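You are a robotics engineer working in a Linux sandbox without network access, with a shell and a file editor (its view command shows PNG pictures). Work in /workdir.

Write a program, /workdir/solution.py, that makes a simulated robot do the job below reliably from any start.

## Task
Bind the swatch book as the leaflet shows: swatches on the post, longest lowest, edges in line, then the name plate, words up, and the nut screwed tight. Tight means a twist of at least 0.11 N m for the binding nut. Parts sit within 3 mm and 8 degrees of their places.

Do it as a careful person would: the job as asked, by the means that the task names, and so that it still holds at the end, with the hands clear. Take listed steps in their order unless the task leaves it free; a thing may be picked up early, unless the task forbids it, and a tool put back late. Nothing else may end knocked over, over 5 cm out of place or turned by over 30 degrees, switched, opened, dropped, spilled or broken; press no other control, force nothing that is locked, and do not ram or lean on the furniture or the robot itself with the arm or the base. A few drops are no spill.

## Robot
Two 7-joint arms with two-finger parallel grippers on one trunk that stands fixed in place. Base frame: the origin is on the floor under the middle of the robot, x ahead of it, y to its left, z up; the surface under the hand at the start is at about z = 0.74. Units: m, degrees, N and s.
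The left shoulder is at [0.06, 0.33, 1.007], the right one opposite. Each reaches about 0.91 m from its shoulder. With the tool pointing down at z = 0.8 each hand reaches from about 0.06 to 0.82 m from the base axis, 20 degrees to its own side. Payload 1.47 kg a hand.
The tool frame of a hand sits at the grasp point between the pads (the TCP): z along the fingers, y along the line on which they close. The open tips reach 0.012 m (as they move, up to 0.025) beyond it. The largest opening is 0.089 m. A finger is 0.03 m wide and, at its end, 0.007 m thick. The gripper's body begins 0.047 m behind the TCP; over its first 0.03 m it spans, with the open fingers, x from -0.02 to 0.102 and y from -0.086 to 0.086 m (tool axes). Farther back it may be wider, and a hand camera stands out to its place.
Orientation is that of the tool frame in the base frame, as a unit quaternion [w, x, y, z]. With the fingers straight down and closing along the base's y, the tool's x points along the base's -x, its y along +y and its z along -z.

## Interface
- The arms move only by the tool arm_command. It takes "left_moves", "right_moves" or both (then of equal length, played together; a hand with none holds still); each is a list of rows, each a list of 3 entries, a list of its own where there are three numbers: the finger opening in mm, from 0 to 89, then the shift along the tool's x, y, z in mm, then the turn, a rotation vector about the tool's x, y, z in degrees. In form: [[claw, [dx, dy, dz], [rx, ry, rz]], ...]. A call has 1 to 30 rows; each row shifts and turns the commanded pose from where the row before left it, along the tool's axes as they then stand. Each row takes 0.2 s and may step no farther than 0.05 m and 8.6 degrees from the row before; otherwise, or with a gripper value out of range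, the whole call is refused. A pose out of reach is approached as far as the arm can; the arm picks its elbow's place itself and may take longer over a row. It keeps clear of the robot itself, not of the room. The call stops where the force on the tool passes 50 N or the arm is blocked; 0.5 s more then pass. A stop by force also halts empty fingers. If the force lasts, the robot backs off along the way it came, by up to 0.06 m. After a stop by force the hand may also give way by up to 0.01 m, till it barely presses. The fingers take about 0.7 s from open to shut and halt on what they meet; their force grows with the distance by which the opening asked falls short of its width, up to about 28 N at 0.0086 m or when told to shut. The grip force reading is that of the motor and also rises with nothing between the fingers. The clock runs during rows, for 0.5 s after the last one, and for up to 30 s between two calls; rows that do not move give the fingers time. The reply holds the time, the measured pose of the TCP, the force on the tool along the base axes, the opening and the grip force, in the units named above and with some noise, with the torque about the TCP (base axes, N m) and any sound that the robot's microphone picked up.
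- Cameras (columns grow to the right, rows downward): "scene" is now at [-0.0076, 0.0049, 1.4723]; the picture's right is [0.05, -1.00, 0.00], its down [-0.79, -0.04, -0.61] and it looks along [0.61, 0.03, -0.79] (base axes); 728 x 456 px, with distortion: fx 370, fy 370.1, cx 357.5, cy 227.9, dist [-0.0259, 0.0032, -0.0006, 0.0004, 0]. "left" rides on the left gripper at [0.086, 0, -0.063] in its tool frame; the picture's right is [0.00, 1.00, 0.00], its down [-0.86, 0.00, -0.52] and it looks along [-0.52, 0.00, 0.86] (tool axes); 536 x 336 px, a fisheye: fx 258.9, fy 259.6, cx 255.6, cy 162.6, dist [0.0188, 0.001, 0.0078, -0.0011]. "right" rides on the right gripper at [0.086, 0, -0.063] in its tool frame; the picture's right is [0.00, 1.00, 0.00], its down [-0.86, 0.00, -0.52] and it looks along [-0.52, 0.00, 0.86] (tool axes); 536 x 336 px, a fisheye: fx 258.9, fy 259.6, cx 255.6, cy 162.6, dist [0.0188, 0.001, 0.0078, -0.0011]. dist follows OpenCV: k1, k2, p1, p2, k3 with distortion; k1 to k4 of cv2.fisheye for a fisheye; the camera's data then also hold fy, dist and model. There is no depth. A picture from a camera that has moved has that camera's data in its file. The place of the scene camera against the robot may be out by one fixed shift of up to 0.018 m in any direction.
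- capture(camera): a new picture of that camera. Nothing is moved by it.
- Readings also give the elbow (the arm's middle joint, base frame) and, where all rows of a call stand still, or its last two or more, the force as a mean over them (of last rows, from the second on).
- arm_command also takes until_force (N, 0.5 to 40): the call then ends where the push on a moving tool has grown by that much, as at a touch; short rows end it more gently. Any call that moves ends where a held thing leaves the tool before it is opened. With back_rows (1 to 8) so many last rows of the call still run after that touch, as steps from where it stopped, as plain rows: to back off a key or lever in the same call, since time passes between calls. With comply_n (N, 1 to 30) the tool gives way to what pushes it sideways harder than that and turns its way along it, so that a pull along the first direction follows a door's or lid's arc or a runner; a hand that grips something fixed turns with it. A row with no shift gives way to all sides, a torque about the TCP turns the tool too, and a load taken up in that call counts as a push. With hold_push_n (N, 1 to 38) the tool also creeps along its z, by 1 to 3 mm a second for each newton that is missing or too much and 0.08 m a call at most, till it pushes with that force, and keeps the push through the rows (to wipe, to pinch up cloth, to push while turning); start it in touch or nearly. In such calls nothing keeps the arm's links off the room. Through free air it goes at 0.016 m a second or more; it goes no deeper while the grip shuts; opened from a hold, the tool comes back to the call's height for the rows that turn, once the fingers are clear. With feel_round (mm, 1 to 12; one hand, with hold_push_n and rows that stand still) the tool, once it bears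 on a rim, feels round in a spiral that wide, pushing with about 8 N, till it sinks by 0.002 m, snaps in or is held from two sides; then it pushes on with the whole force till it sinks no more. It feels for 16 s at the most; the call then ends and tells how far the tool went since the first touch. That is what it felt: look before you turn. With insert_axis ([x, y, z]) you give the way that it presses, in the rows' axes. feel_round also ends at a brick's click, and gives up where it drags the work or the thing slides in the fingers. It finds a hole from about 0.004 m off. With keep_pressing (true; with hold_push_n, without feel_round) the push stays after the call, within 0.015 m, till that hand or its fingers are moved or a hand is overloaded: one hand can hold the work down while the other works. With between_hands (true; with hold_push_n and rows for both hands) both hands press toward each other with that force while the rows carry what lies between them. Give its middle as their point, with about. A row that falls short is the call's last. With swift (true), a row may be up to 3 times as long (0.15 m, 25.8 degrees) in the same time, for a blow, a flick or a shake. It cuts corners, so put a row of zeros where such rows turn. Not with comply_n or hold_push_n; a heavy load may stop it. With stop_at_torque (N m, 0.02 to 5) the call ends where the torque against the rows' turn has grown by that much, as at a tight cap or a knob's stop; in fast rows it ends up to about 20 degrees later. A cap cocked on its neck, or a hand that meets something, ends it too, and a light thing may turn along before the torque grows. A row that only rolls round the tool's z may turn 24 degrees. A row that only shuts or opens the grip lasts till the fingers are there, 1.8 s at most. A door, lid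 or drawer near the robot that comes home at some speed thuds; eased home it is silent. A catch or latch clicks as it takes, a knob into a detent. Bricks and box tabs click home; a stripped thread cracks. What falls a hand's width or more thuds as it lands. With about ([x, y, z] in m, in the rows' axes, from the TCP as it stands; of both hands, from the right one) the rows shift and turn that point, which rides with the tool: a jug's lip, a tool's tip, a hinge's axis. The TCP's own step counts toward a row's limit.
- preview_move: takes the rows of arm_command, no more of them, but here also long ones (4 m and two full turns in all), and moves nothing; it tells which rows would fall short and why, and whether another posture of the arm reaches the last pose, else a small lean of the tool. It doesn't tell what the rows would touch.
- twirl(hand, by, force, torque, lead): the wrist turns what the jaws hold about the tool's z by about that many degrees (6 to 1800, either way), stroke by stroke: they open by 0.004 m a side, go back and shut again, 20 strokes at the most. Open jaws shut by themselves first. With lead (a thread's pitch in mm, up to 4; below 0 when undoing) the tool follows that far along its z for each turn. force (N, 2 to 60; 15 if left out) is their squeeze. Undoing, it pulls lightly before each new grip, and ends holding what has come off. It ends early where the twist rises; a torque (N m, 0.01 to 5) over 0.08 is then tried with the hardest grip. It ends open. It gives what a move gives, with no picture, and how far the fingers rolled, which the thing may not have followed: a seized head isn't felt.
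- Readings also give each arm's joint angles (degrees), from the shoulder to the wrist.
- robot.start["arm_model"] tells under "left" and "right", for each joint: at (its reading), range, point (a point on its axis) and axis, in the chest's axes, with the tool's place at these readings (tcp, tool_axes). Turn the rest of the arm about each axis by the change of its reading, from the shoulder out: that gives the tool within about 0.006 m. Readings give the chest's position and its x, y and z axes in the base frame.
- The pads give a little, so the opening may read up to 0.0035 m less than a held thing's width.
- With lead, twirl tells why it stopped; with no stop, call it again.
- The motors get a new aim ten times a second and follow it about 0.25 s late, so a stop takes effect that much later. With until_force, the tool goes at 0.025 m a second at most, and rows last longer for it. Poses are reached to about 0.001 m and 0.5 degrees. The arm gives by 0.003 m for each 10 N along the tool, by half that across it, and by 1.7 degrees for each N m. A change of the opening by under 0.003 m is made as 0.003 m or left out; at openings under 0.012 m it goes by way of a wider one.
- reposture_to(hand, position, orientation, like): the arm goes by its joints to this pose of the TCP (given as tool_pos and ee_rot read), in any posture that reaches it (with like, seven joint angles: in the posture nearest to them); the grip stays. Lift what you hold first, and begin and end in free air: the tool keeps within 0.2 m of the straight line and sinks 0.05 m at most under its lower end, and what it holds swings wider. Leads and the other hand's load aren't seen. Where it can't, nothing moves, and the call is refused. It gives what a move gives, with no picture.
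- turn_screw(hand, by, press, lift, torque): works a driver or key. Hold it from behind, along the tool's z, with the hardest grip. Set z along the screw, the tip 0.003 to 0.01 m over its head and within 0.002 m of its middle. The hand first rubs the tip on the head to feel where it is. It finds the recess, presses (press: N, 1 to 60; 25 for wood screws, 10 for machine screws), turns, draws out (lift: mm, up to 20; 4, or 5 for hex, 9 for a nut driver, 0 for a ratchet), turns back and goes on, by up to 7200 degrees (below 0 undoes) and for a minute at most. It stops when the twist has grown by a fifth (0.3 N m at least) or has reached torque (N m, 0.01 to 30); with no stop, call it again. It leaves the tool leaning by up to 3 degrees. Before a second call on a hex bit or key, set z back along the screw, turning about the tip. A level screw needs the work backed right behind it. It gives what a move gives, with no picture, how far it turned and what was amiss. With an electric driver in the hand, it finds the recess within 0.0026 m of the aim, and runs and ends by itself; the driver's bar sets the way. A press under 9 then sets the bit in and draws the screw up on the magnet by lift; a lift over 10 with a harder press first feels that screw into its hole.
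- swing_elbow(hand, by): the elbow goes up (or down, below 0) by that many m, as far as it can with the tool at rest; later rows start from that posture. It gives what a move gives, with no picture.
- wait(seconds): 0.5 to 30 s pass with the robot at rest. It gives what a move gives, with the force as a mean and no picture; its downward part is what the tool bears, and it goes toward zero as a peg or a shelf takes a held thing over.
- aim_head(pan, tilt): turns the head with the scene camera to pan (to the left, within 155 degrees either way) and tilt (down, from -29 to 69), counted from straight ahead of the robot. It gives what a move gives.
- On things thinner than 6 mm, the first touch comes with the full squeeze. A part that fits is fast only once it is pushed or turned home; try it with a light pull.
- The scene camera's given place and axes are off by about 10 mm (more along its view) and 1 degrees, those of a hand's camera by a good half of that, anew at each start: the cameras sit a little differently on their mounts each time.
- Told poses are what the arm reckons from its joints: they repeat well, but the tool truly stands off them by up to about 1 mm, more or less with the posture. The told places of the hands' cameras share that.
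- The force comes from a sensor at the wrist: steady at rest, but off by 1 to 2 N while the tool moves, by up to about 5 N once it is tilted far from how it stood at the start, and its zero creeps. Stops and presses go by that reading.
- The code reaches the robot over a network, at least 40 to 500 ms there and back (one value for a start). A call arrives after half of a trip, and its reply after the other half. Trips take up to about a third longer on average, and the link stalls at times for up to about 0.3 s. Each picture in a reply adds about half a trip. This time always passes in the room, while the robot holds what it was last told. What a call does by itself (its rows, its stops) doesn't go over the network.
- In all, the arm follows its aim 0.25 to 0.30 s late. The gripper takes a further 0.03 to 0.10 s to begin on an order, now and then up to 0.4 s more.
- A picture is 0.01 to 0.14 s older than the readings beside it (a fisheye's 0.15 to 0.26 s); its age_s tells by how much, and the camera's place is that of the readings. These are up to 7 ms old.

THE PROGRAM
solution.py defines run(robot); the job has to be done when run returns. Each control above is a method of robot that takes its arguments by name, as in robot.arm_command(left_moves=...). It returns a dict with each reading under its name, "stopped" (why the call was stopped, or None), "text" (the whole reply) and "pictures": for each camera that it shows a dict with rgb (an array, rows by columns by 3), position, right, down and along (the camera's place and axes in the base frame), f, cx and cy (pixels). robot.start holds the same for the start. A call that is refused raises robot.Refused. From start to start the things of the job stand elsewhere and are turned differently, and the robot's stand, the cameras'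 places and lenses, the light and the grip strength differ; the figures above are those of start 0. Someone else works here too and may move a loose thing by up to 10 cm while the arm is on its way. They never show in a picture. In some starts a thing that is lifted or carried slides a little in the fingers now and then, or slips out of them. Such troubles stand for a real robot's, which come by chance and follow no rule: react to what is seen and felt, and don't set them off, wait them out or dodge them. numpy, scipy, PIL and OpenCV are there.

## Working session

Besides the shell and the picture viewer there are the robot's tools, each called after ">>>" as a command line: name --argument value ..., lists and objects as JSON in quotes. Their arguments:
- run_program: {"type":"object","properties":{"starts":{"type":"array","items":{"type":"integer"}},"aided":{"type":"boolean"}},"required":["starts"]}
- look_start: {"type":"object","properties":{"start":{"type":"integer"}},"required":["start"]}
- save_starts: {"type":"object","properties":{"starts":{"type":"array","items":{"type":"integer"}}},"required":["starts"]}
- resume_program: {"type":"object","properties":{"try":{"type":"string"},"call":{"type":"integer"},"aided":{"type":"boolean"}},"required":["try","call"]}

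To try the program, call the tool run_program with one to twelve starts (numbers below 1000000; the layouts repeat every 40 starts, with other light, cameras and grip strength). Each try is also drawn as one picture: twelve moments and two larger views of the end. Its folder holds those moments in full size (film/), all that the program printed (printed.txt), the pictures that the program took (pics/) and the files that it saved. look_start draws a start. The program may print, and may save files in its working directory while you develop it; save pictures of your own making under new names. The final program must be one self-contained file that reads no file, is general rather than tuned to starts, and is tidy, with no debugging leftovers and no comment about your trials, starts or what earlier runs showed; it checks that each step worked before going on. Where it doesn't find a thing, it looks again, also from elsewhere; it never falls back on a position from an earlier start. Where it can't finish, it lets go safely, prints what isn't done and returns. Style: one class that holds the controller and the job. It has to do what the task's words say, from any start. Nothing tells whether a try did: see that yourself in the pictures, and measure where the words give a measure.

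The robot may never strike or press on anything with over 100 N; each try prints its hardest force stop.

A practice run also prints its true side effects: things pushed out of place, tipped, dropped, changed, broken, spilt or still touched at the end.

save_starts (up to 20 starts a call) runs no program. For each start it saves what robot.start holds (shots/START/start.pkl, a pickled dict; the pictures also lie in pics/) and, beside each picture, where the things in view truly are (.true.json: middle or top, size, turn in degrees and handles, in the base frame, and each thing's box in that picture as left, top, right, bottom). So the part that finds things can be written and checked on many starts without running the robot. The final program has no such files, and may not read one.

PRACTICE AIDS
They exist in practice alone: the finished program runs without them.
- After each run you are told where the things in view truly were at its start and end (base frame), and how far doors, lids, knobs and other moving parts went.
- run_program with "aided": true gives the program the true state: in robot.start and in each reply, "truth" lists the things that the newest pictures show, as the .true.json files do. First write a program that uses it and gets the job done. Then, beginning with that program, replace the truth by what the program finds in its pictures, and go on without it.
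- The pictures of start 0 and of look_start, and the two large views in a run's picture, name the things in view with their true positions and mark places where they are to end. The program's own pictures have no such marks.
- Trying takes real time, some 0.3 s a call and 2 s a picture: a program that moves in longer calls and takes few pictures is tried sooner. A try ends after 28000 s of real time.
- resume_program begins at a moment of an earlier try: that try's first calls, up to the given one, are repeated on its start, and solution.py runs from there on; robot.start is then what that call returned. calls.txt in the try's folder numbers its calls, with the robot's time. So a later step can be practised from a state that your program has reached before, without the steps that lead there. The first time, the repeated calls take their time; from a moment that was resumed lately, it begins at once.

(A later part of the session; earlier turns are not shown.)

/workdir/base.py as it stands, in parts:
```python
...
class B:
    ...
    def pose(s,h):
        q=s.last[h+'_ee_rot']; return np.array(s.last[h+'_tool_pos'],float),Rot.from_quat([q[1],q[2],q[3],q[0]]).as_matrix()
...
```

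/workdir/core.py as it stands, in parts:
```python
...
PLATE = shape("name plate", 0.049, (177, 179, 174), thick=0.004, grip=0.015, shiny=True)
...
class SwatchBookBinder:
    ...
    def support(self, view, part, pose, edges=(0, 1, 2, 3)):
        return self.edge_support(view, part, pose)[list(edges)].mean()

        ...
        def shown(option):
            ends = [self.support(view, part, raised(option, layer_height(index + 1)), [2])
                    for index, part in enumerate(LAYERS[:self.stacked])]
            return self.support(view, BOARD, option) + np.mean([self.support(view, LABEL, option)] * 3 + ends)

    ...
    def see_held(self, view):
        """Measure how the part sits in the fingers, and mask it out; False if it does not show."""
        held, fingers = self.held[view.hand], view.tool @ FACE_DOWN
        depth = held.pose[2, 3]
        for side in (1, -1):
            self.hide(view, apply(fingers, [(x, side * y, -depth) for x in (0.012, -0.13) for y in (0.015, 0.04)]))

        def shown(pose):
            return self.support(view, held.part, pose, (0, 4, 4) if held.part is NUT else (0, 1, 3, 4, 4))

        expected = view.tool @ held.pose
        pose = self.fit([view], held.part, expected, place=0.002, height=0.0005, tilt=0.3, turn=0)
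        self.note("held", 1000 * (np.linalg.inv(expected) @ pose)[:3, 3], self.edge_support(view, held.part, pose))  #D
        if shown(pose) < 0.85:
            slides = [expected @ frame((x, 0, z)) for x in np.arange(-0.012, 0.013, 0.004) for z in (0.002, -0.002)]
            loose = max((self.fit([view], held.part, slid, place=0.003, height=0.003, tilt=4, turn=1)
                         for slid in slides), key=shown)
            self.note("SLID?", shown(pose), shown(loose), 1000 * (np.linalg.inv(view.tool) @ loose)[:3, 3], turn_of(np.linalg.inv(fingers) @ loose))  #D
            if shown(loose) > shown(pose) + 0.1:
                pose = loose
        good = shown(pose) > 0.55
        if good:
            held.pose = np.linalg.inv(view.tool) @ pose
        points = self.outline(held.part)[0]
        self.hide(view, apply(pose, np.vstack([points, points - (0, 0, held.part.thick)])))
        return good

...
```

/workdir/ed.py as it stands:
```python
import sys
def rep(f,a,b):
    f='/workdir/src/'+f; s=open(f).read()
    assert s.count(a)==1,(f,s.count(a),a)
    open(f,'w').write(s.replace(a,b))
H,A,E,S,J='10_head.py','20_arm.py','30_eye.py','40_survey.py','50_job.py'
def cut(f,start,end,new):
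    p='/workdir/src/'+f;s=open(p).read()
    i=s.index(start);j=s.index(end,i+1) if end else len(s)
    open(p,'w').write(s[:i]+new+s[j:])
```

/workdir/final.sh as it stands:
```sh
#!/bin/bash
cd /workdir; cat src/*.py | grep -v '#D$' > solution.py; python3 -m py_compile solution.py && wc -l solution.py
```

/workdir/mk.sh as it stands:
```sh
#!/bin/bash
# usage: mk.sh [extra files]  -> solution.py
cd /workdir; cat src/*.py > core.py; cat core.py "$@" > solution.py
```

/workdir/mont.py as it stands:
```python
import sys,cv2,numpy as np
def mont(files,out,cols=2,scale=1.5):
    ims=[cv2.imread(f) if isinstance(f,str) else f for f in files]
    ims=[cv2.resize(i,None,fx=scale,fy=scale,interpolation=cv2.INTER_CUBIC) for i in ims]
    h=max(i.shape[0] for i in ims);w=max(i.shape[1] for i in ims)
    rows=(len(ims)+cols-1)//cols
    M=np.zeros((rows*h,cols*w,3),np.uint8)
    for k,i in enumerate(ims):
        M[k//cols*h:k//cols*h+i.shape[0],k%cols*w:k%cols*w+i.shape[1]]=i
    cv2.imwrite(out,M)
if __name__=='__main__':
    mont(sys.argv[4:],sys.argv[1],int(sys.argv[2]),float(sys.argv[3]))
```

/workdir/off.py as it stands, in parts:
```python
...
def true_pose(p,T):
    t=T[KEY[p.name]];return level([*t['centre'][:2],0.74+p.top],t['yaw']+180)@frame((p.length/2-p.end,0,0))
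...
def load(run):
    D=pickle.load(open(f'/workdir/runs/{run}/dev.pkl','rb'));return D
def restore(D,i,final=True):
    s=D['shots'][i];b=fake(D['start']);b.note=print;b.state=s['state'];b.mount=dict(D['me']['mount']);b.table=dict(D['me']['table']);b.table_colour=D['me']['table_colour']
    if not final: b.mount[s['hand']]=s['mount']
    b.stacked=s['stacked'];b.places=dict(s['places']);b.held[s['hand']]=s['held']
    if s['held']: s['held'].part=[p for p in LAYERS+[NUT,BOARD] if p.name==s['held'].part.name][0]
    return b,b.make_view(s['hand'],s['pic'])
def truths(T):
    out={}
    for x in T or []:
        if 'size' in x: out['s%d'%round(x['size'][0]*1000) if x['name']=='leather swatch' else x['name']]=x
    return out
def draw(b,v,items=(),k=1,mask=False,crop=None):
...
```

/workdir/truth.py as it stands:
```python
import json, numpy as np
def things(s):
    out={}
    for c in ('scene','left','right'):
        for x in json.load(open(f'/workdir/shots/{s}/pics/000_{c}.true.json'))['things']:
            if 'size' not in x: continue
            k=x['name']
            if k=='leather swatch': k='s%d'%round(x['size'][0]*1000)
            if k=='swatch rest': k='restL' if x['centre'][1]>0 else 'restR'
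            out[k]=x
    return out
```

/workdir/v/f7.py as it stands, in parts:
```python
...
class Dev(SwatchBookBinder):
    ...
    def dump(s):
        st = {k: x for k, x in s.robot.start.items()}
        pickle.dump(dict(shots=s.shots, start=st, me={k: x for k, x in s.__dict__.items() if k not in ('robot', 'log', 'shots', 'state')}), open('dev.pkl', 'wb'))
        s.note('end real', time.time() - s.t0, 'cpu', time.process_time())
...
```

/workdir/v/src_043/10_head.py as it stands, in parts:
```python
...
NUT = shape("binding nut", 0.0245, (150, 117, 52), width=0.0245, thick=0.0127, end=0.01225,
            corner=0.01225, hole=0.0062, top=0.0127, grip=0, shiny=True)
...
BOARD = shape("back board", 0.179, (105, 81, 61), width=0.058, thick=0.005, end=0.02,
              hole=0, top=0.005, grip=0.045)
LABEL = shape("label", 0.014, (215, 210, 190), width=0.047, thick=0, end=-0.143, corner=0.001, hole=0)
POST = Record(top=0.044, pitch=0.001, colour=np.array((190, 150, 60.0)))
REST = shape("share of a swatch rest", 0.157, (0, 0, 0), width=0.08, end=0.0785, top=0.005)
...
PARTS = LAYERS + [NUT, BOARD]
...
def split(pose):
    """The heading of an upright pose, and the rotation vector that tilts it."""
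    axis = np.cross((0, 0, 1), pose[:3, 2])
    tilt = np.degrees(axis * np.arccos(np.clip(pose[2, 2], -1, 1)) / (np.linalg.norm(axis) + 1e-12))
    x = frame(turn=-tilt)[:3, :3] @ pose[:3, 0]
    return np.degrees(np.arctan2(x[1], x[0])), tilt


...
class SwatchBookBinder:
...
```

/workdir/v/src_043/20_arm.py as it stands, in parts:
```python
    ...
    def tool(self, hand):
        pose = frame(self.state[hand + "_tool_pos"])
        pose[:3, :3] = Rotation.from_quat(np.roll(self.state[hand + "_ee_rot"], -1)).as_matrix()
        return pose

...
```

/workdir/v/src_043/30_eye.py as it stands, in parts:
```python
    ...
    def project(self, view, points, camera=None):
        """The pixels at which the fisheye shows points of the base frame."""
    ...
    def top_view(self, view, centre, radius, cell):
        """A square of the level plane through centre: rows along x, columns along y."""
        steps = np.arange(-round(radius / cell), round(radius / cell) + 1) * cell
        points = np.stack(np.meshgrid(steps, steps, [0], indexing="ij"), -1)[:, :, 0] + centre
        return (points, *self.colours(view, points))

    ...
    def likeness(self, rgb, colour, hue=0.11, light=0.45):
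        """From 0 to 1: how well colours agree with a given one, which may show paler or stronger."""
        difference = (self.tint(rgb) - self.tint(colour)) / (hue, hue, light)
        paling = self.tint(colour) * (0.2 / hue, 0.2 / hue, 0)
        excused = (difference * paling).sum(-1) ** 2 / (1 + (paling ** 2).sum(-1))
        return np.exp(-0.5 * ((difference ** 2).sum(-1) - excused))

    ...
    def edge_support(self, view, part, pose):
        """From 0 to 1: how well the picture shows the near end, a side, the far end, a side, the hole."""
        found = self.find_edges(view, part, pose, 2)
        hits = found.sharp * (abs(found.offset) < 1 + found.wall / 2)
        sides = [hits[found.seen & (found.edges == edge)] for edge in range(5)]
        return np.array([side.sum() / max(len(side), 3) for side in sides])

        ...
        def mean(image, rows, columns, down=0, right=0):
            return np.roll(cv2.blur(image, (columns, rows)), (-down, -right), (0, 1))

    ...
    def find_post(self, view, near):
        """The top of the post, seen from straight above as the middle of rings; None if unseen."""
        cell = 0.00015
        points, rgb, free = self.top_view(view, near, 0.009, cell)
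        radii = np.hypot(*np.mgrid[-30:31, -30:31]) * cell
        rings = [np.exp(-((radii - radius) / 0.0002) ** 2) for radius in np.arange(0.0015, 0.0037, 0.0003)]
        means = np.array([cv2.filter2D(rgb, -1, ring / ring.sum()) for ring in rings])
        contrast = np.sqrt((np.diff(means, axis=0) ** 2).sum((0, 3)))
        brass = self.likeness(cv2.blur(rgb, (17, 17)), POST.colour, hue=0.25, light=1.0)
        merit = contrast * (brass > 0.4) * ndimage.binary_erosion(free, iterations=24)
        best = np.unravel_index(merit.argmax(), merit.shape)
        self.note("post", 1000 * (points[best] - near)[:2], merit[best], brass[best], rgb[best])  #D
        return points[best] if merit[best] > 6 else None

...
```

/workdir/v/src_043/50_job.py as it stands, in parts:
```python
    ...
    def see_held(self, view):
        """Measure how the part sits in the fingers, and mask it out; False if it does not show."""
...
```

View /workdir/v/f210.png

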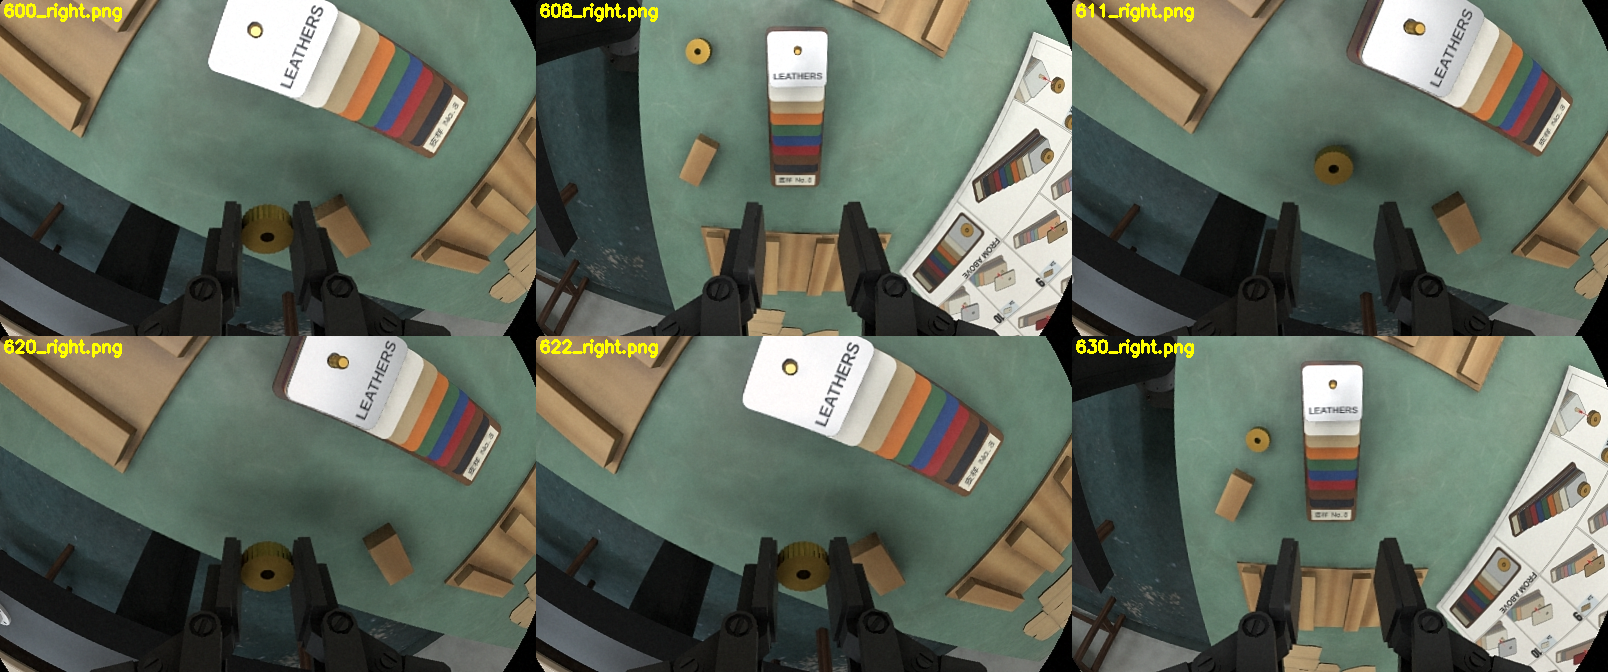

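```bash
cd /workdir && ./mk.sh dev.py r1.py && cat r1.py && cat off.py && cat t_stat.py | head -30
```

```text
def run(robot):
    b = Dev(robot)
    try:
        b.run()
    finally:
        b.dump()
import pickle,numpy as np,importlib,sys
from types import SimpleNamespace as NS
from core import *
from truth import things
np.set_printoptions(precision=2,suppress=True,linewidth=200)
KEY={p.name:('s%d'%round(p.length*1000) if 'swatch' in p.name else p.name) for p in LAYERS+[NUT,BOARD]}
def fake(d): return SwatchBookBinder(NS(start=d))
def true_pose(p,T):
    t=T[KEY[p.name]];return level([*t['centre'][:2],0.74+p.top],t['yaw']+180)@frame((p.length/2-p.end,0,0))
import cv2,glob
from mont import mont
def load(run):
    D=pickle.load(open(f'/workdir/runs/{run}/dev.pkl','rb'));return D
def restore(D,i,final=True):
    s=D['shots'][i];b=fake(D['start']);b.note=print;b.state=s['state'];b.mount=dict(D['me']['mount']);b.table=dict(D['me']['table']);b.table_colour=D['me']['table_colour']
    if not final: b.mount[s['hand']]=s['mount']
    b.stacked=s['stacked'];b.places=dict(s['places']);b.held[s['hand']]=s['held']
    if s['held']: s['held'].part=[p for p in LAYERS+[NUT,BOARD] if p.name==s['held'].part.name][0]
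    return b,b.make_view(s['hand'],s['pic'])
def truths(T):
    out={}
    for x in T or []:
        if 'size' in x: out['s%d'%round(x['size'][0]*1000) if x['name']=='leather swatch' else x['name']]=x
    return out
def draw(b,v,items=(),k=1,mask=False,crop=None):
    im=v.rgb[...,::-1].astype(np.uint8).copy()
    if mask: im[v.free<1]=im[v.free<1]//2+np.uint8([100,0,0])
    x0,y0,x1,y1=crop or (0,0,im.shape[1],im.shape[0]);x0=max(0,x0);y0=max(0,y0)
    im=cv2.resize(im[y0:y1,x0:x1],None,fx=k,fy=k,interpolation=cv2.INTER_CUBIC)
    for part,pose in items:
        if pose is None: continue
        for p in b.project(v,apply(pose,b.outline(part)[0])): cv2.circle(im,(int(round((p[0]-x0+.5)*k-.5)),int(round((p[1]-y0+.5)*k-.5))),0 if k<3 else 1,(0,255,255) if part is not POST else (255,0,255),-1)
    return im
from off import *
out=[]
def feats(b,v,p,pose):
    f=b.find_edges(v,p,pose,2);hits=f.sharp*(abs(f.offset)<1+f.wall/2)
    P,N,K=b.outline(p);corner=(K<4)&(abs(N[:,0]*N[:,1])>.1)
    sides=[hits[f.seen&(K==e)].sum()/max((f.seen&(K==e)).sum(),3) for e in range(5)]
    rgb,free=b.colours(v,apply(pose,P-0.0035*N))
    med=np.median(rgb[free&(K<4)],axis=0) if (free&(K<4)).any() else p.colour
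    lk=b.likeness(rgb,med,hue=.08,light=.3);lk2=b.part_likeness(rgb,p)
    face=[lk[free&(K==e)].mean() if (free&(K==e)).any() else 0 for e in range(4)]
    return dict(sides=sides[:4],hole=sides[4],holeseen=f.seen[K==4].mean() if p.hole else 0,corner=hits[corner&f.seen].mean() if (corner&f.seen).any() else 0,face=face,nom=lk2[free].mean() if free.any() else 0,seen=f.seen.mean(),hc=b.hole_contrast(v,p,pose) or 0,book=b.book_likeness(v,pose)[0])
def do(b,v,T,tag,slack):
    for p in LAYERS+[NUT,BOARD]:
        if KEY[p.name] not in T: continue
        tp=true_pose(p,T)
        for score,pose in b.candidates(v,p,(0.58,0.1*HANDS[v.hand],0.74+p.top),0.33,[0] if p is NUT else range(0,180,4)):
            pose=b.turn_hole_first(v,p,pose);pose,sup=b.fit(v,p,pose,height=slack,spans=(4,3,2,2));pose=b.turn_hole_first(v,p,pose)
            ok=np.linalg.norm(middle(p,pose)[:2]-middle(p,tp)[:2])<.025 and (p is NUT or abs(wrap(2*(heading_of(pose)-heading_of(tp))))<16)
            out.append(dict(tag=tag,part=p.name,ok=ok,flip=abs(wrap(heading_of(pose)-heading_of(tp)))>20,score=score,sup=sup,dz=pose[2,3]-tp[2,3],dist=np.linalg.norm(pose[:3,3]-b.camera(v)[:3,3]),cal=slack<.005,**feats(b,v,p,pose)))
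k=int(sys.argv[1])
for s in range(k,40,2):
    d=pickle.load(open(f'shots/{s}/start.pkl','rb'));T=things(s);b=fake(d)
    for h in HANDS:
        v=b.make_view(h,d['pictures'][h]);b.learn_table_colour(v);do(b,v,T,(s,h),.01)
for s in (0,3,30):
    D=load('007_start%d'%s)
    for i in range(k,12,2):
        b,v=restore(D,i);do(b,v,things(s),(s,i),.004)
pickle.dump(out,open(f'v/stat{k}.pkl','wb'))
```

>>> run_program --starts '[210]' --aided true

```text
start 210: the program ran to its end; ended at 1139 s after 692 calls; force stops 0; side effects: none; picture: runs/046_start210/film.png
truly, at the start (base frame, m): back board middle [0.658, -0.06, 0.762], turned -78.0 degrees; leather swatch middle [0.71, -0.287, 0.758], turned -82.0 degrees; leather swatch middle [0.593, 0.156, 0.758], turned -99.0 degrees; leather swatch middle [0.556, -0.31, 0.758], turned -82.0 degrees; leather swatch middle [0.748, 0.131, 0.758], turned -99.0 degrees; leather swatch middle [0.516, 0.168, 0.758], turned -99.0 degrees; leather swatch middle [0.787, -0.276, 0.758], turned -82.0 degrees; leather swatch middle [0.67, 0.144, 0.758], turned -99.0 degrees; leather swatch middle [0.633, -0.298, 0.758], turned -82.0 degrees; name plate middle [0.521, -0.122, 0.758], turned -111.0 degrees; binding nut middle [0.529, 0.01, 0.746], turned 40.0 degrees; swatch rest middle [0.632, 0.15, 0.748], turned -99.0 degrees; swatch rest middle [0.672, -0.293, 0.748], turned -82.0 degrees; plate block middle [0.521, -0.122, 0.748], turned -111.0 degrees; brown mailer left inner wall middle [0.64, -0.491, 0.741], turned to 0.0 degrees (shut 90.0, open 0.0); brown mailer left wall top middle [0.64, -0.525, 0.741], turned to 0.0 degrees (shut 90.0, open 0.0)
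truly, at the end (base frame, m): back board middle [0.621, -0.046, 0.762], turned -78.0 degrees; leather swatch middle [0.618, -0.037, 0.746], turned -79.0 degrees; leather swatch middle [0.617, -0.031, 0.749], turned -79.0 degrees; leather swatch middle [0.615, -0.024, 0.752], turned -79.0 degrees; leather swatch middle [0.614, -0.018, 0.755], turned -79.0 degrees; leather swatch middle [0.613, -0.012, 0.758], turned -79.0 degrees; leather swatch middle [0.611, -0.006, 0.761], turned -79.0 degrees; leather swatch middle [0.61, 0.001, 0.764], turned -79.0 degrees; leather swatch middle [0.609, 0.007, 0.767], turned -79.0 degrees; name plate middle [0.607, 0.014, 0.771], turned -79.0 degrees; binding nut middle [0.606, 0.022, 0.779], turned 114.0 degrees; brown mailer left front ear middle [0.556, -0.571, 0.741], turned to -0.0 degrees (shut 90.0, open 0.0); brown mailer left inner wall middle [0.64, -0.491, 0.741], turned to 0.0 degrees (shut 90.0, open 0.0); pronged buckle middle [0.66, 0.52, 0.762], turned -2.0 degrees; brown mailer left wall top middle [0.64, -0.525, 0.741], turned to 0.0 degrees (shut 90.0, open 0.0); brown mailer left outer wall middle [0.64, -0.56, 0.741], turned to -0.0 degrees (shut 90.0, open 0.0)
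truly, parts that move: brown mailer left inner wall turns from 90 (shut) to 0 (open) degrees: 0 at the start, 0 to 0 on the way, 0 at the end; brown mailer left wall top turns from 90 (shut) to 0 (open) degrees: 0 at the start, 0 to 0 on the way, 0 at the end; brown mailer left front ear turns from 90 (shut) to 0 (open) degrees: -0 at the start, -0 to -0 on the way, -0 at the end; brown mailer left outer wall turns from 90 (shut) to 0 (open) degrees: -0 at the start, -0 to -0 on the way, -0 at the end
The book is bound; the nut bore a twist of 0.31 N m.
```

```bash
cd /workdir && grep -E " post | held |SLID|THREAD|threaded" runs/046_start210/dev.txt | cut -c1-150 | tail -n +26 | head -40; echo; python3 - <<'E'
import glob,re,numpy as np
rows=[]
for f in glob.glob('/workdir/runs/0[3-4]*/dev.txt'):
    for l in open(f):
        m=re.match(r'\d+ post \[(.*?)\] (\S+) (\S+) \[(.*?)\]',l)
        if m: rows.append((f.split('/')[-2],float(m[2]),float(m[3]),*map(float,m[4].split()),*map(float,m[1].split())))
print(len(rows))
rows.sort(key=lambda r:r[2])
for r in [r for r in rows if '210' not in r[0]][:14]: print(r)
E
```

```text
462 SLID? 0.73333335 0.73333335 [14.96  0.44 15.78] [-0.25 -0.35 -0.  ]
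462 post [ 0.3 -0.6] 150.1491 0.6099 [254.56 234.26 121.86]
471 threaded name plate 0.05
497 held [-0.38  0.22  0.06] [1.   0.33 1.   0.   1.  ]
497 post [-9. -9.] 0.0 0.0161 [255. 255. 255.]
497 THREAD FAILED binding nut 0.0244
532 held [-0.22  0.54  0.08] [0.4  0.67 1.   0.   1.  ]
532 SLID? 0.7993205 0.8079204 [ 2.97  0.28 10.64] [ 0.1  -1.48  0.  ]
532 post [-9. -9.] 0.0 0.0159 [254.17 254.   254.01]
532 THREAD FAILED binding nut 0.0248
568 held [-0.52  0.18  0.13] [1.   0.33 1.   0.   1.  ]
568 post [-9. -9.] 0.0 0.016 [255.   254.85 254.85]
568 THREAD FAILED binding nut 0.0248
605 held [-0.02 -0.47  0.11] [0.6  0.67 1.   0.   1.  ]
605 post [-9. -9.] 0.0 0.016 [255. 255. 255.]
605 THREAD FAILED binding nut 0.0248
675 held [ 0.05 -0.18  0.09] [0.68 0.67 1.   0.   1.  ]
675 post [-9. -9.] 0.0 0.0162 [254.59 254.94 254.91]
675 THREAD FAILED binding nut 0.0248
705 held [-0.42 -0.51  0.11] [0.5  0.67 1.   0.   1.  ]
705 SLID? 0.8339724 0.8439029 [ 2.88  0.31 11.21] [-0.12 -0.62 -0.  ]
705 post [-9. -9.] 0.0 0.0161 [254.62 254.62 254.71]
705 THREAD FAILED binding nut 0.0248
735 held [-0.29  0.35  0.07] [0.45 0.67 1.   0.   1.  ]
735 SLID? 0.817494 0.8435022 [ 2.31  0.28 11.1 ] [ 0.12 -1.2   0.  ]
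735 post [-9. -9.] 0.0 0.0176 [249.97 247.38 246.32]
735 THREAD FAILED binding nut 0.0248
765 held [-0.69 -0.68  0.09] [0.41 0.67 1.   0.   1.  ]
765 SLID? 0.802428 0.80041915 [-1.62  0.46 14.04] [ 0.23  0.51 -0.  ]
765 post [-9. -9.] 0.0 0.0161 [255.   255.   254.27]
765 THREAD FAILED binding nut 0.0244
795 held [-0.29 -0.9   0.09] [0.54 0.   1.   0.   1.  ]
795 SLID? 0.846858 0.86040354 [ 2.26  0.34 11.03] [ 0.27 -1.05 -0.  ]
795 post [-9. -9.] 0.0 0.0159 [254.15 253.22 253.22]
795 THREAD FAILED binding nut 0.024
835 held [-0.15  0.06  0.11] [1.   0.33 1.   0.   1.  ]
835 post [-9. -9.] 0.0 0.0159 [246.33 247.82 247.78]
835 THREAD FAILED binding nut 0.0244
871 held [ 0.36 -0.15  0.04] [0.61 0.67 1.   0.   1.  ]
871 post [-9. -9.] 0.0 0.016 [254.78 254.53 254.75]

456
('033_start61', 0.0, 0.118, 125.0, 97.25, 77.96, -9.0, -9.0)
('033_start59', 69.73465, 0.4008, 217.75, 206.75, 125.28, 0.9, -0.6)
('037_start82', 153.82152, 0.4037, 255.0, 244.88, 141.63, 0.75, 0.15)
('032_start47', 199.89738, 0.4192, 252.4, 238.19, 136.81, 0.3, 0.15)
('037_start112', 135.60526, 0.4306, 235.36, 215.5, 127.12, 0.3, 0.0)
('037_start111', 189.33731, 0.4845, 254.62, 242.09, 131.53, -0.45, -0.45)
('033_start60', 180.38791, 0.5736, 253.83, 229.88, 121.98, -0.75, -0.15)
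('032_start53', 156.8171, 0.5828, 238.34, 201.0, 110.96, -0.9, -1.05)
('032_start49', 180.77797, 0.5839, 233.39, 203.46, 111.96, -0.3, -0.9)
('032_start47', 133.91048, 0.6022, 255.0, 223.38, 120.85, 0.45, -0.75)
('030_start7', 169.79713, 0.6319, 254.31, 247.62, 118.28, 0.0, -1.5)
('037_start110', 22.346922, 0.6422, 67.89, 50.13, 14.84, -2.1, 0.0)
('032_start47', 131.2893, 0.6717, 254.84, 224.56, 115.12, 0.15, -0.15)
('033_start63', 126.9294, 0.6742, 255.0, 227.9, 117.83, 0.3, 0.3)
```

```bash
cd /workdir && cat > t_post.py <<'E'
from off import *
import os
out=[];ims=[]
for d in sorted(glob.glob('runs/03[0-9]_*/dev.pkl')+glob.glob('runs/04*/dev.pkl')):
    run=d.split('/')[1];D=load(run)
    for i,s in enumerate(D['shots']):
        if not s['tag'].endswith('thread') or not s['held']: continue
        b,v=restore(D,i);b.note=lambda *a:None
        T=truths(s['truth'])
        book=b.places[BOARD.name];near=np.array([*book[:2,3],b.table[v.hand]+POST.top])
        pts,rgb,free=b.top_view(v,near,0.009,0.00015)
        moved=None
        if 'back board' in T: moved=np.linalg.norm(true_pose(BOARD,T)[:2,3]-near[:2])
        out.append(dict(run=run,i=i,part=s['held'].part.name,rgb=rgb,free=free,moved=moved))
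pickle.dump(out,open('v/posts.pkl','wb'));print(len(out))
E
export OMP_NUM_THREADS=1 OPENBLAS_NUM_THREADS=1; time python3 t_post.py
cat > t_post2.py <<'E'
from off import *
out=pickle.load(open('v/posts.pkl','rb'))
b=SwatchBookBinder.__new__(SwatchBookBinder)
cell=0.00015
radii = np.hypot(*np.mgrid[-30:31, -30:31]) * cell
rings = [np.exp(-((radii - radius) / 0.0002) ** 2) for radius in np.arange(0.0015, 0.0037, 0.0003)]
for o in out:
    rgb=o['rgb']
    means = np.array([cv2.filter2D(rgb, -1, ring / ring.sum()) for ring in rings])
    o['contrast']=np.sqrt((np.diff(means, axis=0) ** 2).sum((0, 3)))*ndimage.binary_erosion(o['free'], iterations=24)
    o['blur']=cv2.blur(rgb,(17,17))
    o['raw']=np.unravel_index(o['contrast'].argmax(),(121,121))
    br=b.likeness(o['blur'],POST.colour,hue=.25,light=1.0);m=o['contrast']*(br>.4)
    o['old']=np.unravel_index(m.argmax(),m.shape);o['oldm']=m.max();o['br']=br[o['raw']]
pickle.dump(out,open('v/posts2.pkl','wb'))
odd=[o for o in out if o['old']!=o['raw'] or (o['moved'] or 0)>.006 or o['oldm']<12]
ims=[]
for o in odd:
    print(o['run'],o['i'],o['part'],o['moved'] and round(o['moved'],3),np.subtract(o['old'],o['raw']),round(o['oldm']),round(o['contrast'].max()),o['blur'][o['raw']].round(),round(o['br'],2))
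    im=o['rgb'][...,::-1].astype(np.uint8).copy();cv2.circle(im,o['raw'][::-1],2,(255,0,0),-1);cv2.circle(im,o['old'][::-1],4,(0,0,255),1);cv2.putText(im,o['run'][9:]+'/%d'%o['i'],(1,10),0,.35,(255,0,255));ims.append(im)
while len(ims)%10: ims.append(0*ims[0])
cv2.imwrite('v/posts.png',np.vstack([np.hstack(ims[k:k+10]) for k in range(0,len(ims),10)]))
E
python3 t_post2.py
```

```text
Traceback (most recent call last):
  File "/workdir/t_post.py", line 8, in <module>
    b,v=restore(D,i);b.note=lambda *a:None
        ~~~~~~~^^^^^
  File "/workdir/off.py", line 15, in restore
    s=D['shots'][i];b=fake(D['start']);b.note=print;b.state=s['state'];b.mount=dict(D['me']['mount']);b.table=dict(D['me']['table']);b.table_colour=D['me']['table_colour']
                      ~~~~^^^^^^^^^^^^
  File "/workdir/off.py", line 7, in fake
    def fake(d): return SwatchBookBinder(NS(start=d))
                        ~~~~~~~~~~~~~~~~^^^^^^^^^^^^^
  File "/workdir/core.py", line 208, in __init__
    self.mount = {hand: self.told_mount(hand) for hand in HANDS}
                        ~~~~~~~~~~~~~~~^^^^^^
  File "/workdir/core.py", line 395, in told_mount
    picture = self.state["pictures"][hand]
              ~~~~~~~~~~~~~~~~~~~~~~^^^^^^
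KeyError: 'left'

real	0m4.202s
user	0m2.397s
sys	0m1.045s
Traceback (most recent call last):
  File "/workdir/t_post2.py", line 2, in <module>
    out=pickle.load(open('v/posts.pkl','rb'))
                    ~~~~^^^^^^^^^^^^^^^^^^^^
FileNotFoundError: [Errno 2] No such file or directory: 'v/posts.pkl'
```

View /workdir/v/posts.png

```text
The path /workdir/v/posts.png does not exist. Please provide a valid path.
```

```bash
cd /workdir && export OMP_NUM_THREADS=1 OPENBLAS_NUM_THREADS=1; sed -i "s/^    for i,s in enumerate(D\['shots'\]):/    if 'left' not in D['start'].get('pictures',{}) or 'right' not in D['start']['pictures']: continue\n&/" t_post.py && python3 t_post.py && python3 t_post2.py
```

```text
454
033_start55 15 black swatch 0.001 [0 0] 11 11 [94. 69. 25.] 0.79
033_start55 18 black swatch 0.001 [0 0] 11 11 [95. 70. 25.] 0.79
033_start55 21 black swatch 0.001 [0 0] 12 12 [91. 67. 23.] 0.77
033_start55 24 black swatch 0.0 [0 0] 11 11 [100.  73.  26.] 0.81
033_start55 27 black swatch 0.001 [0 0] 11 11 [98. 72. 26.] 0.8
033_start55 38 black swatch 0.001 [0 0] 11 11 [93. 69. 24.] 0.79
033_start55 41 black swatch 0.001 [0 0] 10 10 [89. 66. 23.] 0.76
033_start59 52 binding nut 0.001 [ 4 -3] 70 131 [217. 207. 127.] 0.38
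033_start61 13 black swatch 0.093 [-31 -75] 0 5 [ 88. 103.  88.] 0.04
037_start82 43 binding nut 0.001 [1 0] 154 159 [253. 243. 145.] 0.4
046_start210 30 orange swatch 0.001 [3 3] 99 149 [254. 253. 150.] 0.37
046_start210 43 binding nut 0.001 [-62 -56] 0 140 [252. 250. 178.] 0.17
046_start210 47 binding nut 0.002 [-70 -55] 0 212 [255. 254. 166.] 0.26
046_start210 51 binding nut 0.001 [-61 -55] 0 142 [253. 251. 179.] 0.17
046_start210 55 binding nut 0.002 [-70 -52] 0 204 [254. 252. 163.] 0.27
046_start210 63 binding nut 0.002 [-62 -53] 0 202 [254. 253. 166.] 0.25
046_start210 67 binding nut 0.001 [-64 -55] 0 198 [254. 253. 167.] 0.24
046_start210 71 binding nut 0.002 [-65 -53] 0 202 [252. 241. 159.] 0.28
046_start210 75 binding nut 0.001 [-63 -55] 0 199 [255. 254. 182.] 0.17
046_start210 79 binding nut 0.002 [-62 -54] 0 205 [254. 253. 164.] 0.26
046_start210 83 binding nut 0.002 [-59 -53] 0 136 [246. 242. 170.] 0.19
046_start210 87 binding nut 0.001 [-70 -55] 0 213 [254. 248. 155.] 0.32
046_start210 91 binding nut 0.001 [-60 -55] 0 142 [253. 252. 181.] 0.17
046_start210 95 binding nut 0.002 [10  3] 48 198 [244. 227. 143.] 0.36
```

View /workdir/v/posts.png

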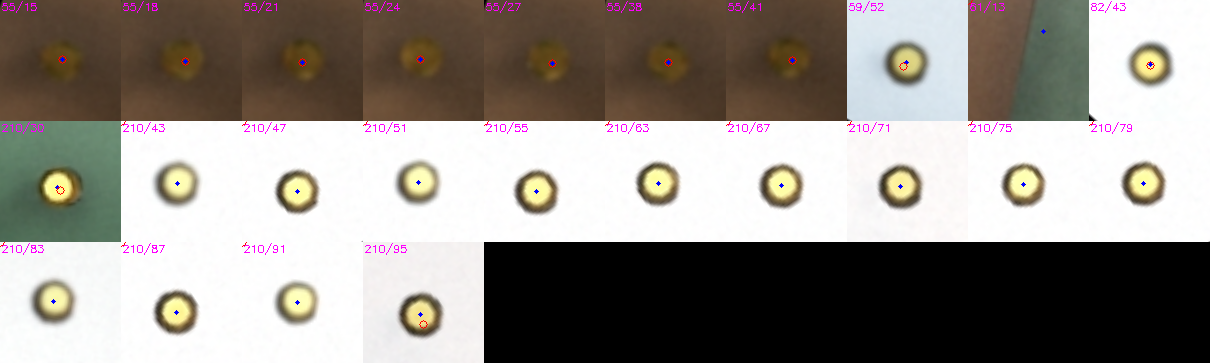

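```bash
cd /workdir && export OMP_NUM_THREADS=1 OPENBLAS_NUM_THREADS=1; cat > t_post3.py <<'E'
from off import *
out=pickle.load(open('v/posts2.pkl','rb'))
b=SwatchBookBinder.__new__(SwatchBookBinder)
G=np.array((255,250,170.))
f=lambda c:b.likeness(c,POST.colour,hue=.25,light=1.0)+b.likeness(c,G,hue=.22,light=.25)
v=sorted((round(float(f(o['blur'][o['raw']])),2),o['run'],o['blur'][o['raw']].round().tolist()) for o in out)
for x in v[:6]: print(x)
print('mismatch',sum(np.unravel_index((o['contrast']*(f(o['blur'])>.4)).argmax(),(121,121))!=o['raw'] for o in out))
for c in [(255,255,255),(255,255,235),(255,255,220),(255,255,200),(230,230,230),(50,36,10),(40,30,10)]+[p.colour for p in PARTS]+[LABEL.colour,(88,103,88)]: print(c,round(float(f(np.array(c,float))),2),end='; ')
print();print(sorted(round(o['contrast'].max()) for o in out)[:30])
E
python3 t_post3.py
```

```text
(0.04, '033_start61', [88.0, 103.0, 88.0])
(0.64, '037_start110', [68.0, 51.0, 18.0])
(0.68, '037_start112', [73.0, 57.0, 21.0])
(0.71, '037_start110', [79.0, 61.0, 23.0])
(0.75, '037_start110', [86.0, 66.0, 26.0])
(0.75, '037_start112', [88.0, 69.0, 28.0])
mismatch 1
(255, 255, 255) 0.27; (255, 255, 235) 0.45; (255, 255, 220) 0.64; (255, 255, 200) 0.92; (230, 230, 230) 0.3; (50, 36, 10) 0.48; (40, 30, 10) 0.37; [52. 52. 52.] 0.02; [106.  76.  58.] 0.12; [136.  55.  54.] 0.0; [ 62.  79. 115.] 0.0; [ 78. 105.  78.] 0.04; [183. 104.  50.] 0.38; [175. 150. 110.] 0.41; [203. 196. 179.] 0.46; [177. 179. 174.] 0.26; [150. 117.  52.] 0.92; [105.  81.  61.] 0.15; [215. 210. 190.] 0.53; (88, 103, 88) 0.04; 
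[5, 10, 11, 11, 11, 11, 11, 12, 13, 16, 17, 17, 20, 21, 22, 22, 22, 22, 25, 26, 26, 27, 27, 28, 28, 28, 28, 29, 30, 31]
```

```bash
cd /workdir && python3 - <<'E'
from ed import *
rep(H,"POST = Record(top=0.044, pitch=0.001, colour=np.array((190, 150, 60.0)))","POST = Record(top=0.044, pitch=0.001, colour=np.array((190, 150, 60.0)), glare=np.array((255, 250, 170.0)))")
rep(E,"""        brass = self.likeness(cv2.blur(rgb, (17, 17)), POST.colour, hue=0.25, light=1.0)
""","""        face = cv2.blur(rgb, (17, 17))
        brass = self.likeness(face, POST.colour, 0.25, 1.0) + self.likeness(face, POST.glare, 0.17, 0.2)
""")
rep(E,"merit[best] > 6 else","merit[best] > 5 else")
E
sed -i 's/hue=.22,light=.25/hue=.17,light=.2/' t_post3.py; python3 t_post3.py | cut -c1-420
cat > marg.py <<'E'
import glob,re,numpy as np,sys
F=[f for p in sys.argv[1:] for f in glob.glob(f'/workdir/runs/{p}_*/dev.txt')]
num=lambda s:[float(x) for x in re.findall(r'-?\d+\.?\d*(?:e-?\d+)?',s)]
R={k:[] for k in 'seen held layer nut boss stock cal'.split()}
for f in F:
    run=f.split('/')[-2].replace('_start',':');L=open(f).read().split('\n')
    for j,l in enumerate(L):
        B=re.findall(r'\[(.*?)\]',l);w=l.split()
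        if len(w)<2: continue
        if w[1]=='seen': R['seen'].append((round(np.mean(num(B[1])[:4]),2),run,w[0],w[2],w[-1][:1]))
        if w[1]=='SLID?': R['held'].append((round(max(float(w[2]),float(w[3])),2),run,w[0]))
        if w[1]=='layer': R['layer'].append((min(num(B[0])),run,w[0],w[2]))
        if w[1]=='nut': R['nut'].append((round(np.mean(num(B[1])[:4]),2),round(float(w[-1]),2),run,w[0]))
        if w[1]=='boss': p=np.array(num(B[0]));R['boss'].append((-round(p[:3].mean()-p[5:].min(),2),run,w[0]))
        if w[1]=='stock': R['stock'].append((int(w[-1]),run,w[2]))
        if w[1]=='calibrated': R['cal'].append((-round(num(l.split(']')[1].split('[')[0])[0],2),run,w[2],w[3]))
for k,v in R.items(): print(k,len(v),*[' '.join(map(str,x))+' |' for x in sorted(v)[:14]])
print('nut face',*[' '.join(map(str,x))+' |' for x in sorted(R['nut'],key=lambda x:x[1])[:10]])
E
python3 marg.py 032 033 037 046
```

```text
(0.04, '033_start61', [88.0, 103.0, 88.0])
(0.64, '037_start110', [68.0, 51.0, 18.0])
(0.68, '037_start112', [73.0, 57.0, 21.0])
(0.71, '037_start110', [79.0, 61.0, 23.0])
(0.75, '037_start110', [86.0, 66.0, 26.0])
(0.75, '037_start112', [88.0, 69.0, 28.0])
mismatch 1
(255, 255, 255) 0.13; (255, 255, 235) 0.29; (255, 255, 220) 0.49; (255, 255, 200) 0.83; (230, 230, 230) 0.16; (50, 36, 10) 0.48; (40, 30, 10) 0.37; [52. 52. 52.] 0.02; [106.  76.  58.] 0.12; [136.  55.  54.] 0.0; [ 62.  79. 115.] 0.0; [ 78. 105.  78.] 0.04; [183. 104.  50.] 0.38; [175. 150. 110.] 0.29; [203. 196. 179.] 0.3; [177. 179. 174.] 0.13; [150. 117.  52.] 0.92; [105.  81.  61.] 0.15; [215. 210. 190.] 0.36; (8
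[5, 10, 11, 11, 11, 11, 11, 12, 13, 16, 17, 17, 20, 21, 22, 22, 22, 22, 25, 26, 26, 27, 27, 28, 28, 28, 28, 29, 30, 31]
seen 941 0.02 032:51 561 binding F | 0.04 033:61 185 back F | 0.57 037:110 394 brown T | 0.62 032:54 369 green T | 0.68 032:52 510 back T | 0.71 032:52 474 back T | 0.72 032:52 375 back T | 0.73 032:46 126 black T | 0.73 032:52 444 back T | 0.73 032:52 517 back T | 0.75 032:54 486 back T | 0.78 032:47 886 back F | 0.78 032:51 482 back T | 0.78 033:55 1112 back T |
held 87 0.6 033:63 566 | 0.67 033:56 511 | 0.68 032:47 485 | 0.68 033:56 348 | 0.69 033:66 548 | 0.69 037:105 550 | 0.7 032:46 552 | 0.7 033:52 476 | 0.7 033:59 532 | 0.71 033:52 494 | 0.71 037:105 541 | 0.71 037:82 539 | 0.72 032:52 461 | 0.72 033:52 550 |
layer 281 0.28 037:109 236 brown | 0.28 037:110 341 brown | 0.36 037:112 262 brown | 0.42 033:55 694 brown | 0.42 037:110 433 brown | 0.46 032:54 196 black | 0.47 037:80 205 brown | 0.49 033:57 253 brown | 0.51 037:109 197 black | 0.54 032:46 238 brown | 0.55 037:88 286 brown | 0.57 037:110 718 tan | 0.59 033:55 644 black | 0.59 037:112 512 tan |
nut 149 0.74 0.71 033:52 672 | 0.82 0.76 033:57 661 | 0.83 0.71 033:59 657 | 0.84 0.74 032:47 677 | 0.85 0.82 037:85 554 | 0.87 0.66 032:52 555 | 0.87 0.74 032:44 712 | 0.87 0.74 032:47 631 | 0.88 0.66 037:112 796 | 0.88 0.74 033:56 639 | 0.88 0.79 032:51 668 | 0.89 0.85 032:50 692 | 0.9 0.74 046:210 1004 | 0.9 0.78 032:47 849 |
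boss 13 -0.1 046:210 833 | -0.09 046:210 566 | -0.08 046:210 905 | -0.07 046:210 495 | -0.07 046:210 604 | -0.07 046:210 673 | -0.07 046:210 703 | -0.06 046:210 793 | -0.05 046:210 531 | -0.04 046:210 763 | -0.04 046:210 870 | -0.03 046:210 733 | -0.01 046:210 943 |
stock 406 0 033:64 back | 0 037:105 brown | 0 046:210 name | 1 032:41 binding | 1 032:44 brown | 1 032:47 orange | 1 032:52 binding | 1 032:54 back | 1 032:54 binding | 1 033:52 binding | 1 033:60 binding | 1 033:60 binding | 1 033:67 binding | 1 033:67 binding |
cal 70 -0.21 032:52 right 4 | -0.21 033:52 right 4 | -0.21 037:85 right 4 | -0.19 037:105 left 3 | -0.19 037:80 right 4 | -0.18 033:55 left 4 | -0.18 033:55 right 4 | -0.18 033:56 left 3 | -0.18 037:108 left 4 | -0.18 037:111 right 4 | -0.18 037:80 left 4 | -0.17 033:59 left 3 | -0.17 033:59 right 4 | -0.17 033:60 left 4 |
nut face 0.94 0.01 033:61 762 | 1.0 0.07 033:62 648 | 1.0 0.18 037:88 762 | 1.0 0.26 037:105 617 | 1.0 0.44 037:105 797 | 1.0 0.45 037:105 652 | 1.0 0.6 046:210 963 | 0.97 0.61 033:55 1153 | 1.0 0.62 037:83 596 | 0.96 0.62 037:105 673 |
```

```bash
cd /workdir && ./mk.sh && export OMP_NUM_THREADS=1 OPENBLAS_NUM_THREADS=1; cat > t_held.py <<'E'
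from off import *
import collections
out=[]
for d in sorted(glob.glob('runs/03[237]_*/dev.pkl')+glob.glob('runs/046*/dev.pkl')):
    run=d.split('/')[1];D=load(run)
    for i,s in enumerate(D['shots']):
        if not s['tag'].endswith('thread') or not s['held']: continue
        b,v=restore(D,i);b.note=lambda *a:None;h=b.held[v.hand];p0=h.pose.copy()
        got={}
        hide=b.hide
        def spy(view,pts):
            got['free']=view.free.copy();hide(view,pts)
        b.hide=spy
        ok=b.see_held(v);v.free=got['free'];pose=v.tool@h.pose
        e=b.edge_support(v,h.part,pose);sh=e[[0,4,4] if h.part is NUT else [0,1,3,4,4]].mean()
        c=b.project(v,pose[:3,3][None])[0].astype(int)
        out.append((sh,run,i,h.part.name,e,draw(b,v,[(h.part,pose)],k=2,crop=(186,156,346,306)) if sh<.76 else None))
out.sort(key=lambda o:o[0])
by=collections.defaultdict(list)
for o in out: by[o[3]].append(o)
for k,v in by.items(): print(k,np.array([o[0] for o in v[:6]]),v[0][4],v[0][1])
ims=[]
for o in out[:10]:
    im=o[5];cv2.putText(im,'%s %.2f'%(o[1][9:],o[0]),(2,14),0,.5,(255,0,255));ims.append(im)
cv2.imwrite('v/held.png',np.vstack([np.hstack(ims[:5]),np.hstack(ims[5:])]))
E
python3 t_held.py; ./final.sh
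```

```text
name plate [0.6  0.61 0.62 0.63 0.64 0.65] [1. 0. 1. 0. 1.] 033_start63
green swatch [0.61 0.76 0.76 0.76 0.77 0.78] [0.58 0.35 0.77 0.1  1.  ] 033_start56
blue swatch [0.71 0.74 0.82 0.88 0.88 0.88] [0.   0.94 1.   1.   0.8 ] 032_start52
binding nut [0.72 0.76 0.8  0.8  0.82 0.82] [0.17 0.   1.   0.   1.  ] 037_start105
brown swatch [0.76 0.81 0.83 0.85 0.85 0.86] [0.21 1.   0.74 1.   0.79] 033_start52
white swatch [0.76 0.89 0.89 0.9  0.93 0.94] [0.47 1.   1.   0.33 1.  ] 033_start55
black swatch [0.78 0.78 0.79 0.79 0.8  0.8 ] [1.   1.   0.   1.   0.45] 033_start59
red swatch [0.84 0.91 0.92 0.95 0.95 0.96] [0.39 1.   1.   1.   0.9 ] 033_start55
orange swatch [0.84 0.91 0.91 0.95 0.96 0.96] [0.21 1.   1.   1.   1.  ] 033_start55
tan swatch [0.88 0.9  0.92 0.93 0.95 0.96] [0.4 1.  1.  1.  1. ] 032_start50
1534 solution.py
```

View /workdir/v/held.png

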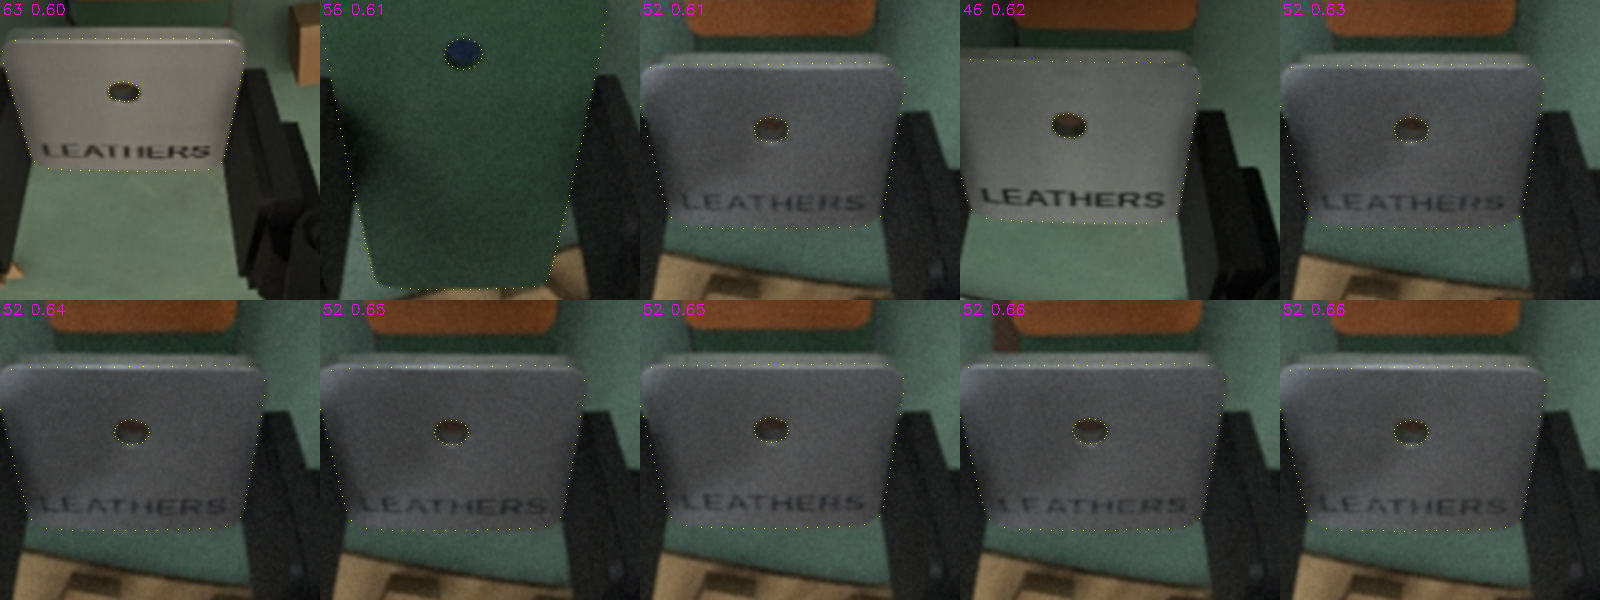

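```bash
cd /workdir && export OMP_NUM_THREADS=1 OPENBLAS_NUM_THREADS=1; cp core.py core_old.py; python3 - <<'E'
from ed import *
rep(J,"""        def shown(pose):
            return self.support(view, held.part, pose, (0, 4, 4) if held.part is NUT else (0, 1, 3, 4, 4))
""","""        def shown(pose):        # the fingers hide the sides of the nut and the plate
            edges = (0,) if held.part is NUT else (0, 2) if held.part is PLATE else (0, 1, 3)
            return self.support(view, held.part, pose, edges + (4, 4))
""")
rep(J,"""        good = shown(pose) > 0.55
""","""        good = shown(pose) > 0.55 or self.support(view, held.part, pose, [4]) > 0.85
""")
E
./mk.sh; cat > t_held2.py <<'E'
from off import *
import core_old
out=[]
for d in sorted(glob.glob('runs/03[0237]_*/dev.pkl')+glob.glob('runs/046*/dev.pkl')):
    run=d.split('/')[1];D=load(run)
    if 'left' not in D['start'].get('pictures',{}) or 'right' not in D['start']['pictures']: continue
    for i,s in enumerate(D['shots']):
        if not s['tag'].endswith('thread') or not s['held'] or s['held'].part.name!='name plate': continue
        b,v=restore(D,i);N=[];b.note=lambda *a:N.append(a);h=b.held[v.hand];p0=h.pose.copy();f=v.free.copy()
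        ok=b.see_held(v);new=h.pose.copy();e=N[0][2];slid=len(N)>1
        h.pose=p0;v.free=f;core_old.PLATE=PLATE;core_old.SwatchBookBinder.see_held(b,v)
        out.append((round(e[[0,2,4,4]].mean(),2),run[9:],ok,slid,np.round(1000*(new-h.pose)[:3,3],1).tolist()))
print(len(out))
for o in sorted(out):
    if o[0]<.9 or any(o[4]): print(o)
E
python3 t_held2.py; ./final.sh
```

```text
48
(np.float32(0.78), '52', np.True_, True, [-1.8, -0.0, 2.4])
(np.float32(0.78), '52', np.True_, True, [-0.2, 0.0, 0.6])
(np.float32(0.78), '52', np.True_, True, [0.0, 0.0, 0.0])
(np.float32(0.79), '52', np.True_, True, [-1.9, -0.0, 2.5])
(np.float32(0.8), '52', np.True_, True, [0.0, 0.0, 0.0])
(np.float32(0.81), '52', np.True_, True, [0.0, 0.0, 0.0])
(np.float32(0.82), '52', np.True_, True, [0.0, 0.0, 0.0])
(np.float32(0.83), '52', np.True_, True, [0.0, 0.0, 0.0])
(np.float32(0.87), '41', np.True_, False, [0.0, 0.0, 0.0])
(np.float32(0.91), '50', np.True_, False, [-1.1, 0.0, 1.2])
1535 solution.py
```

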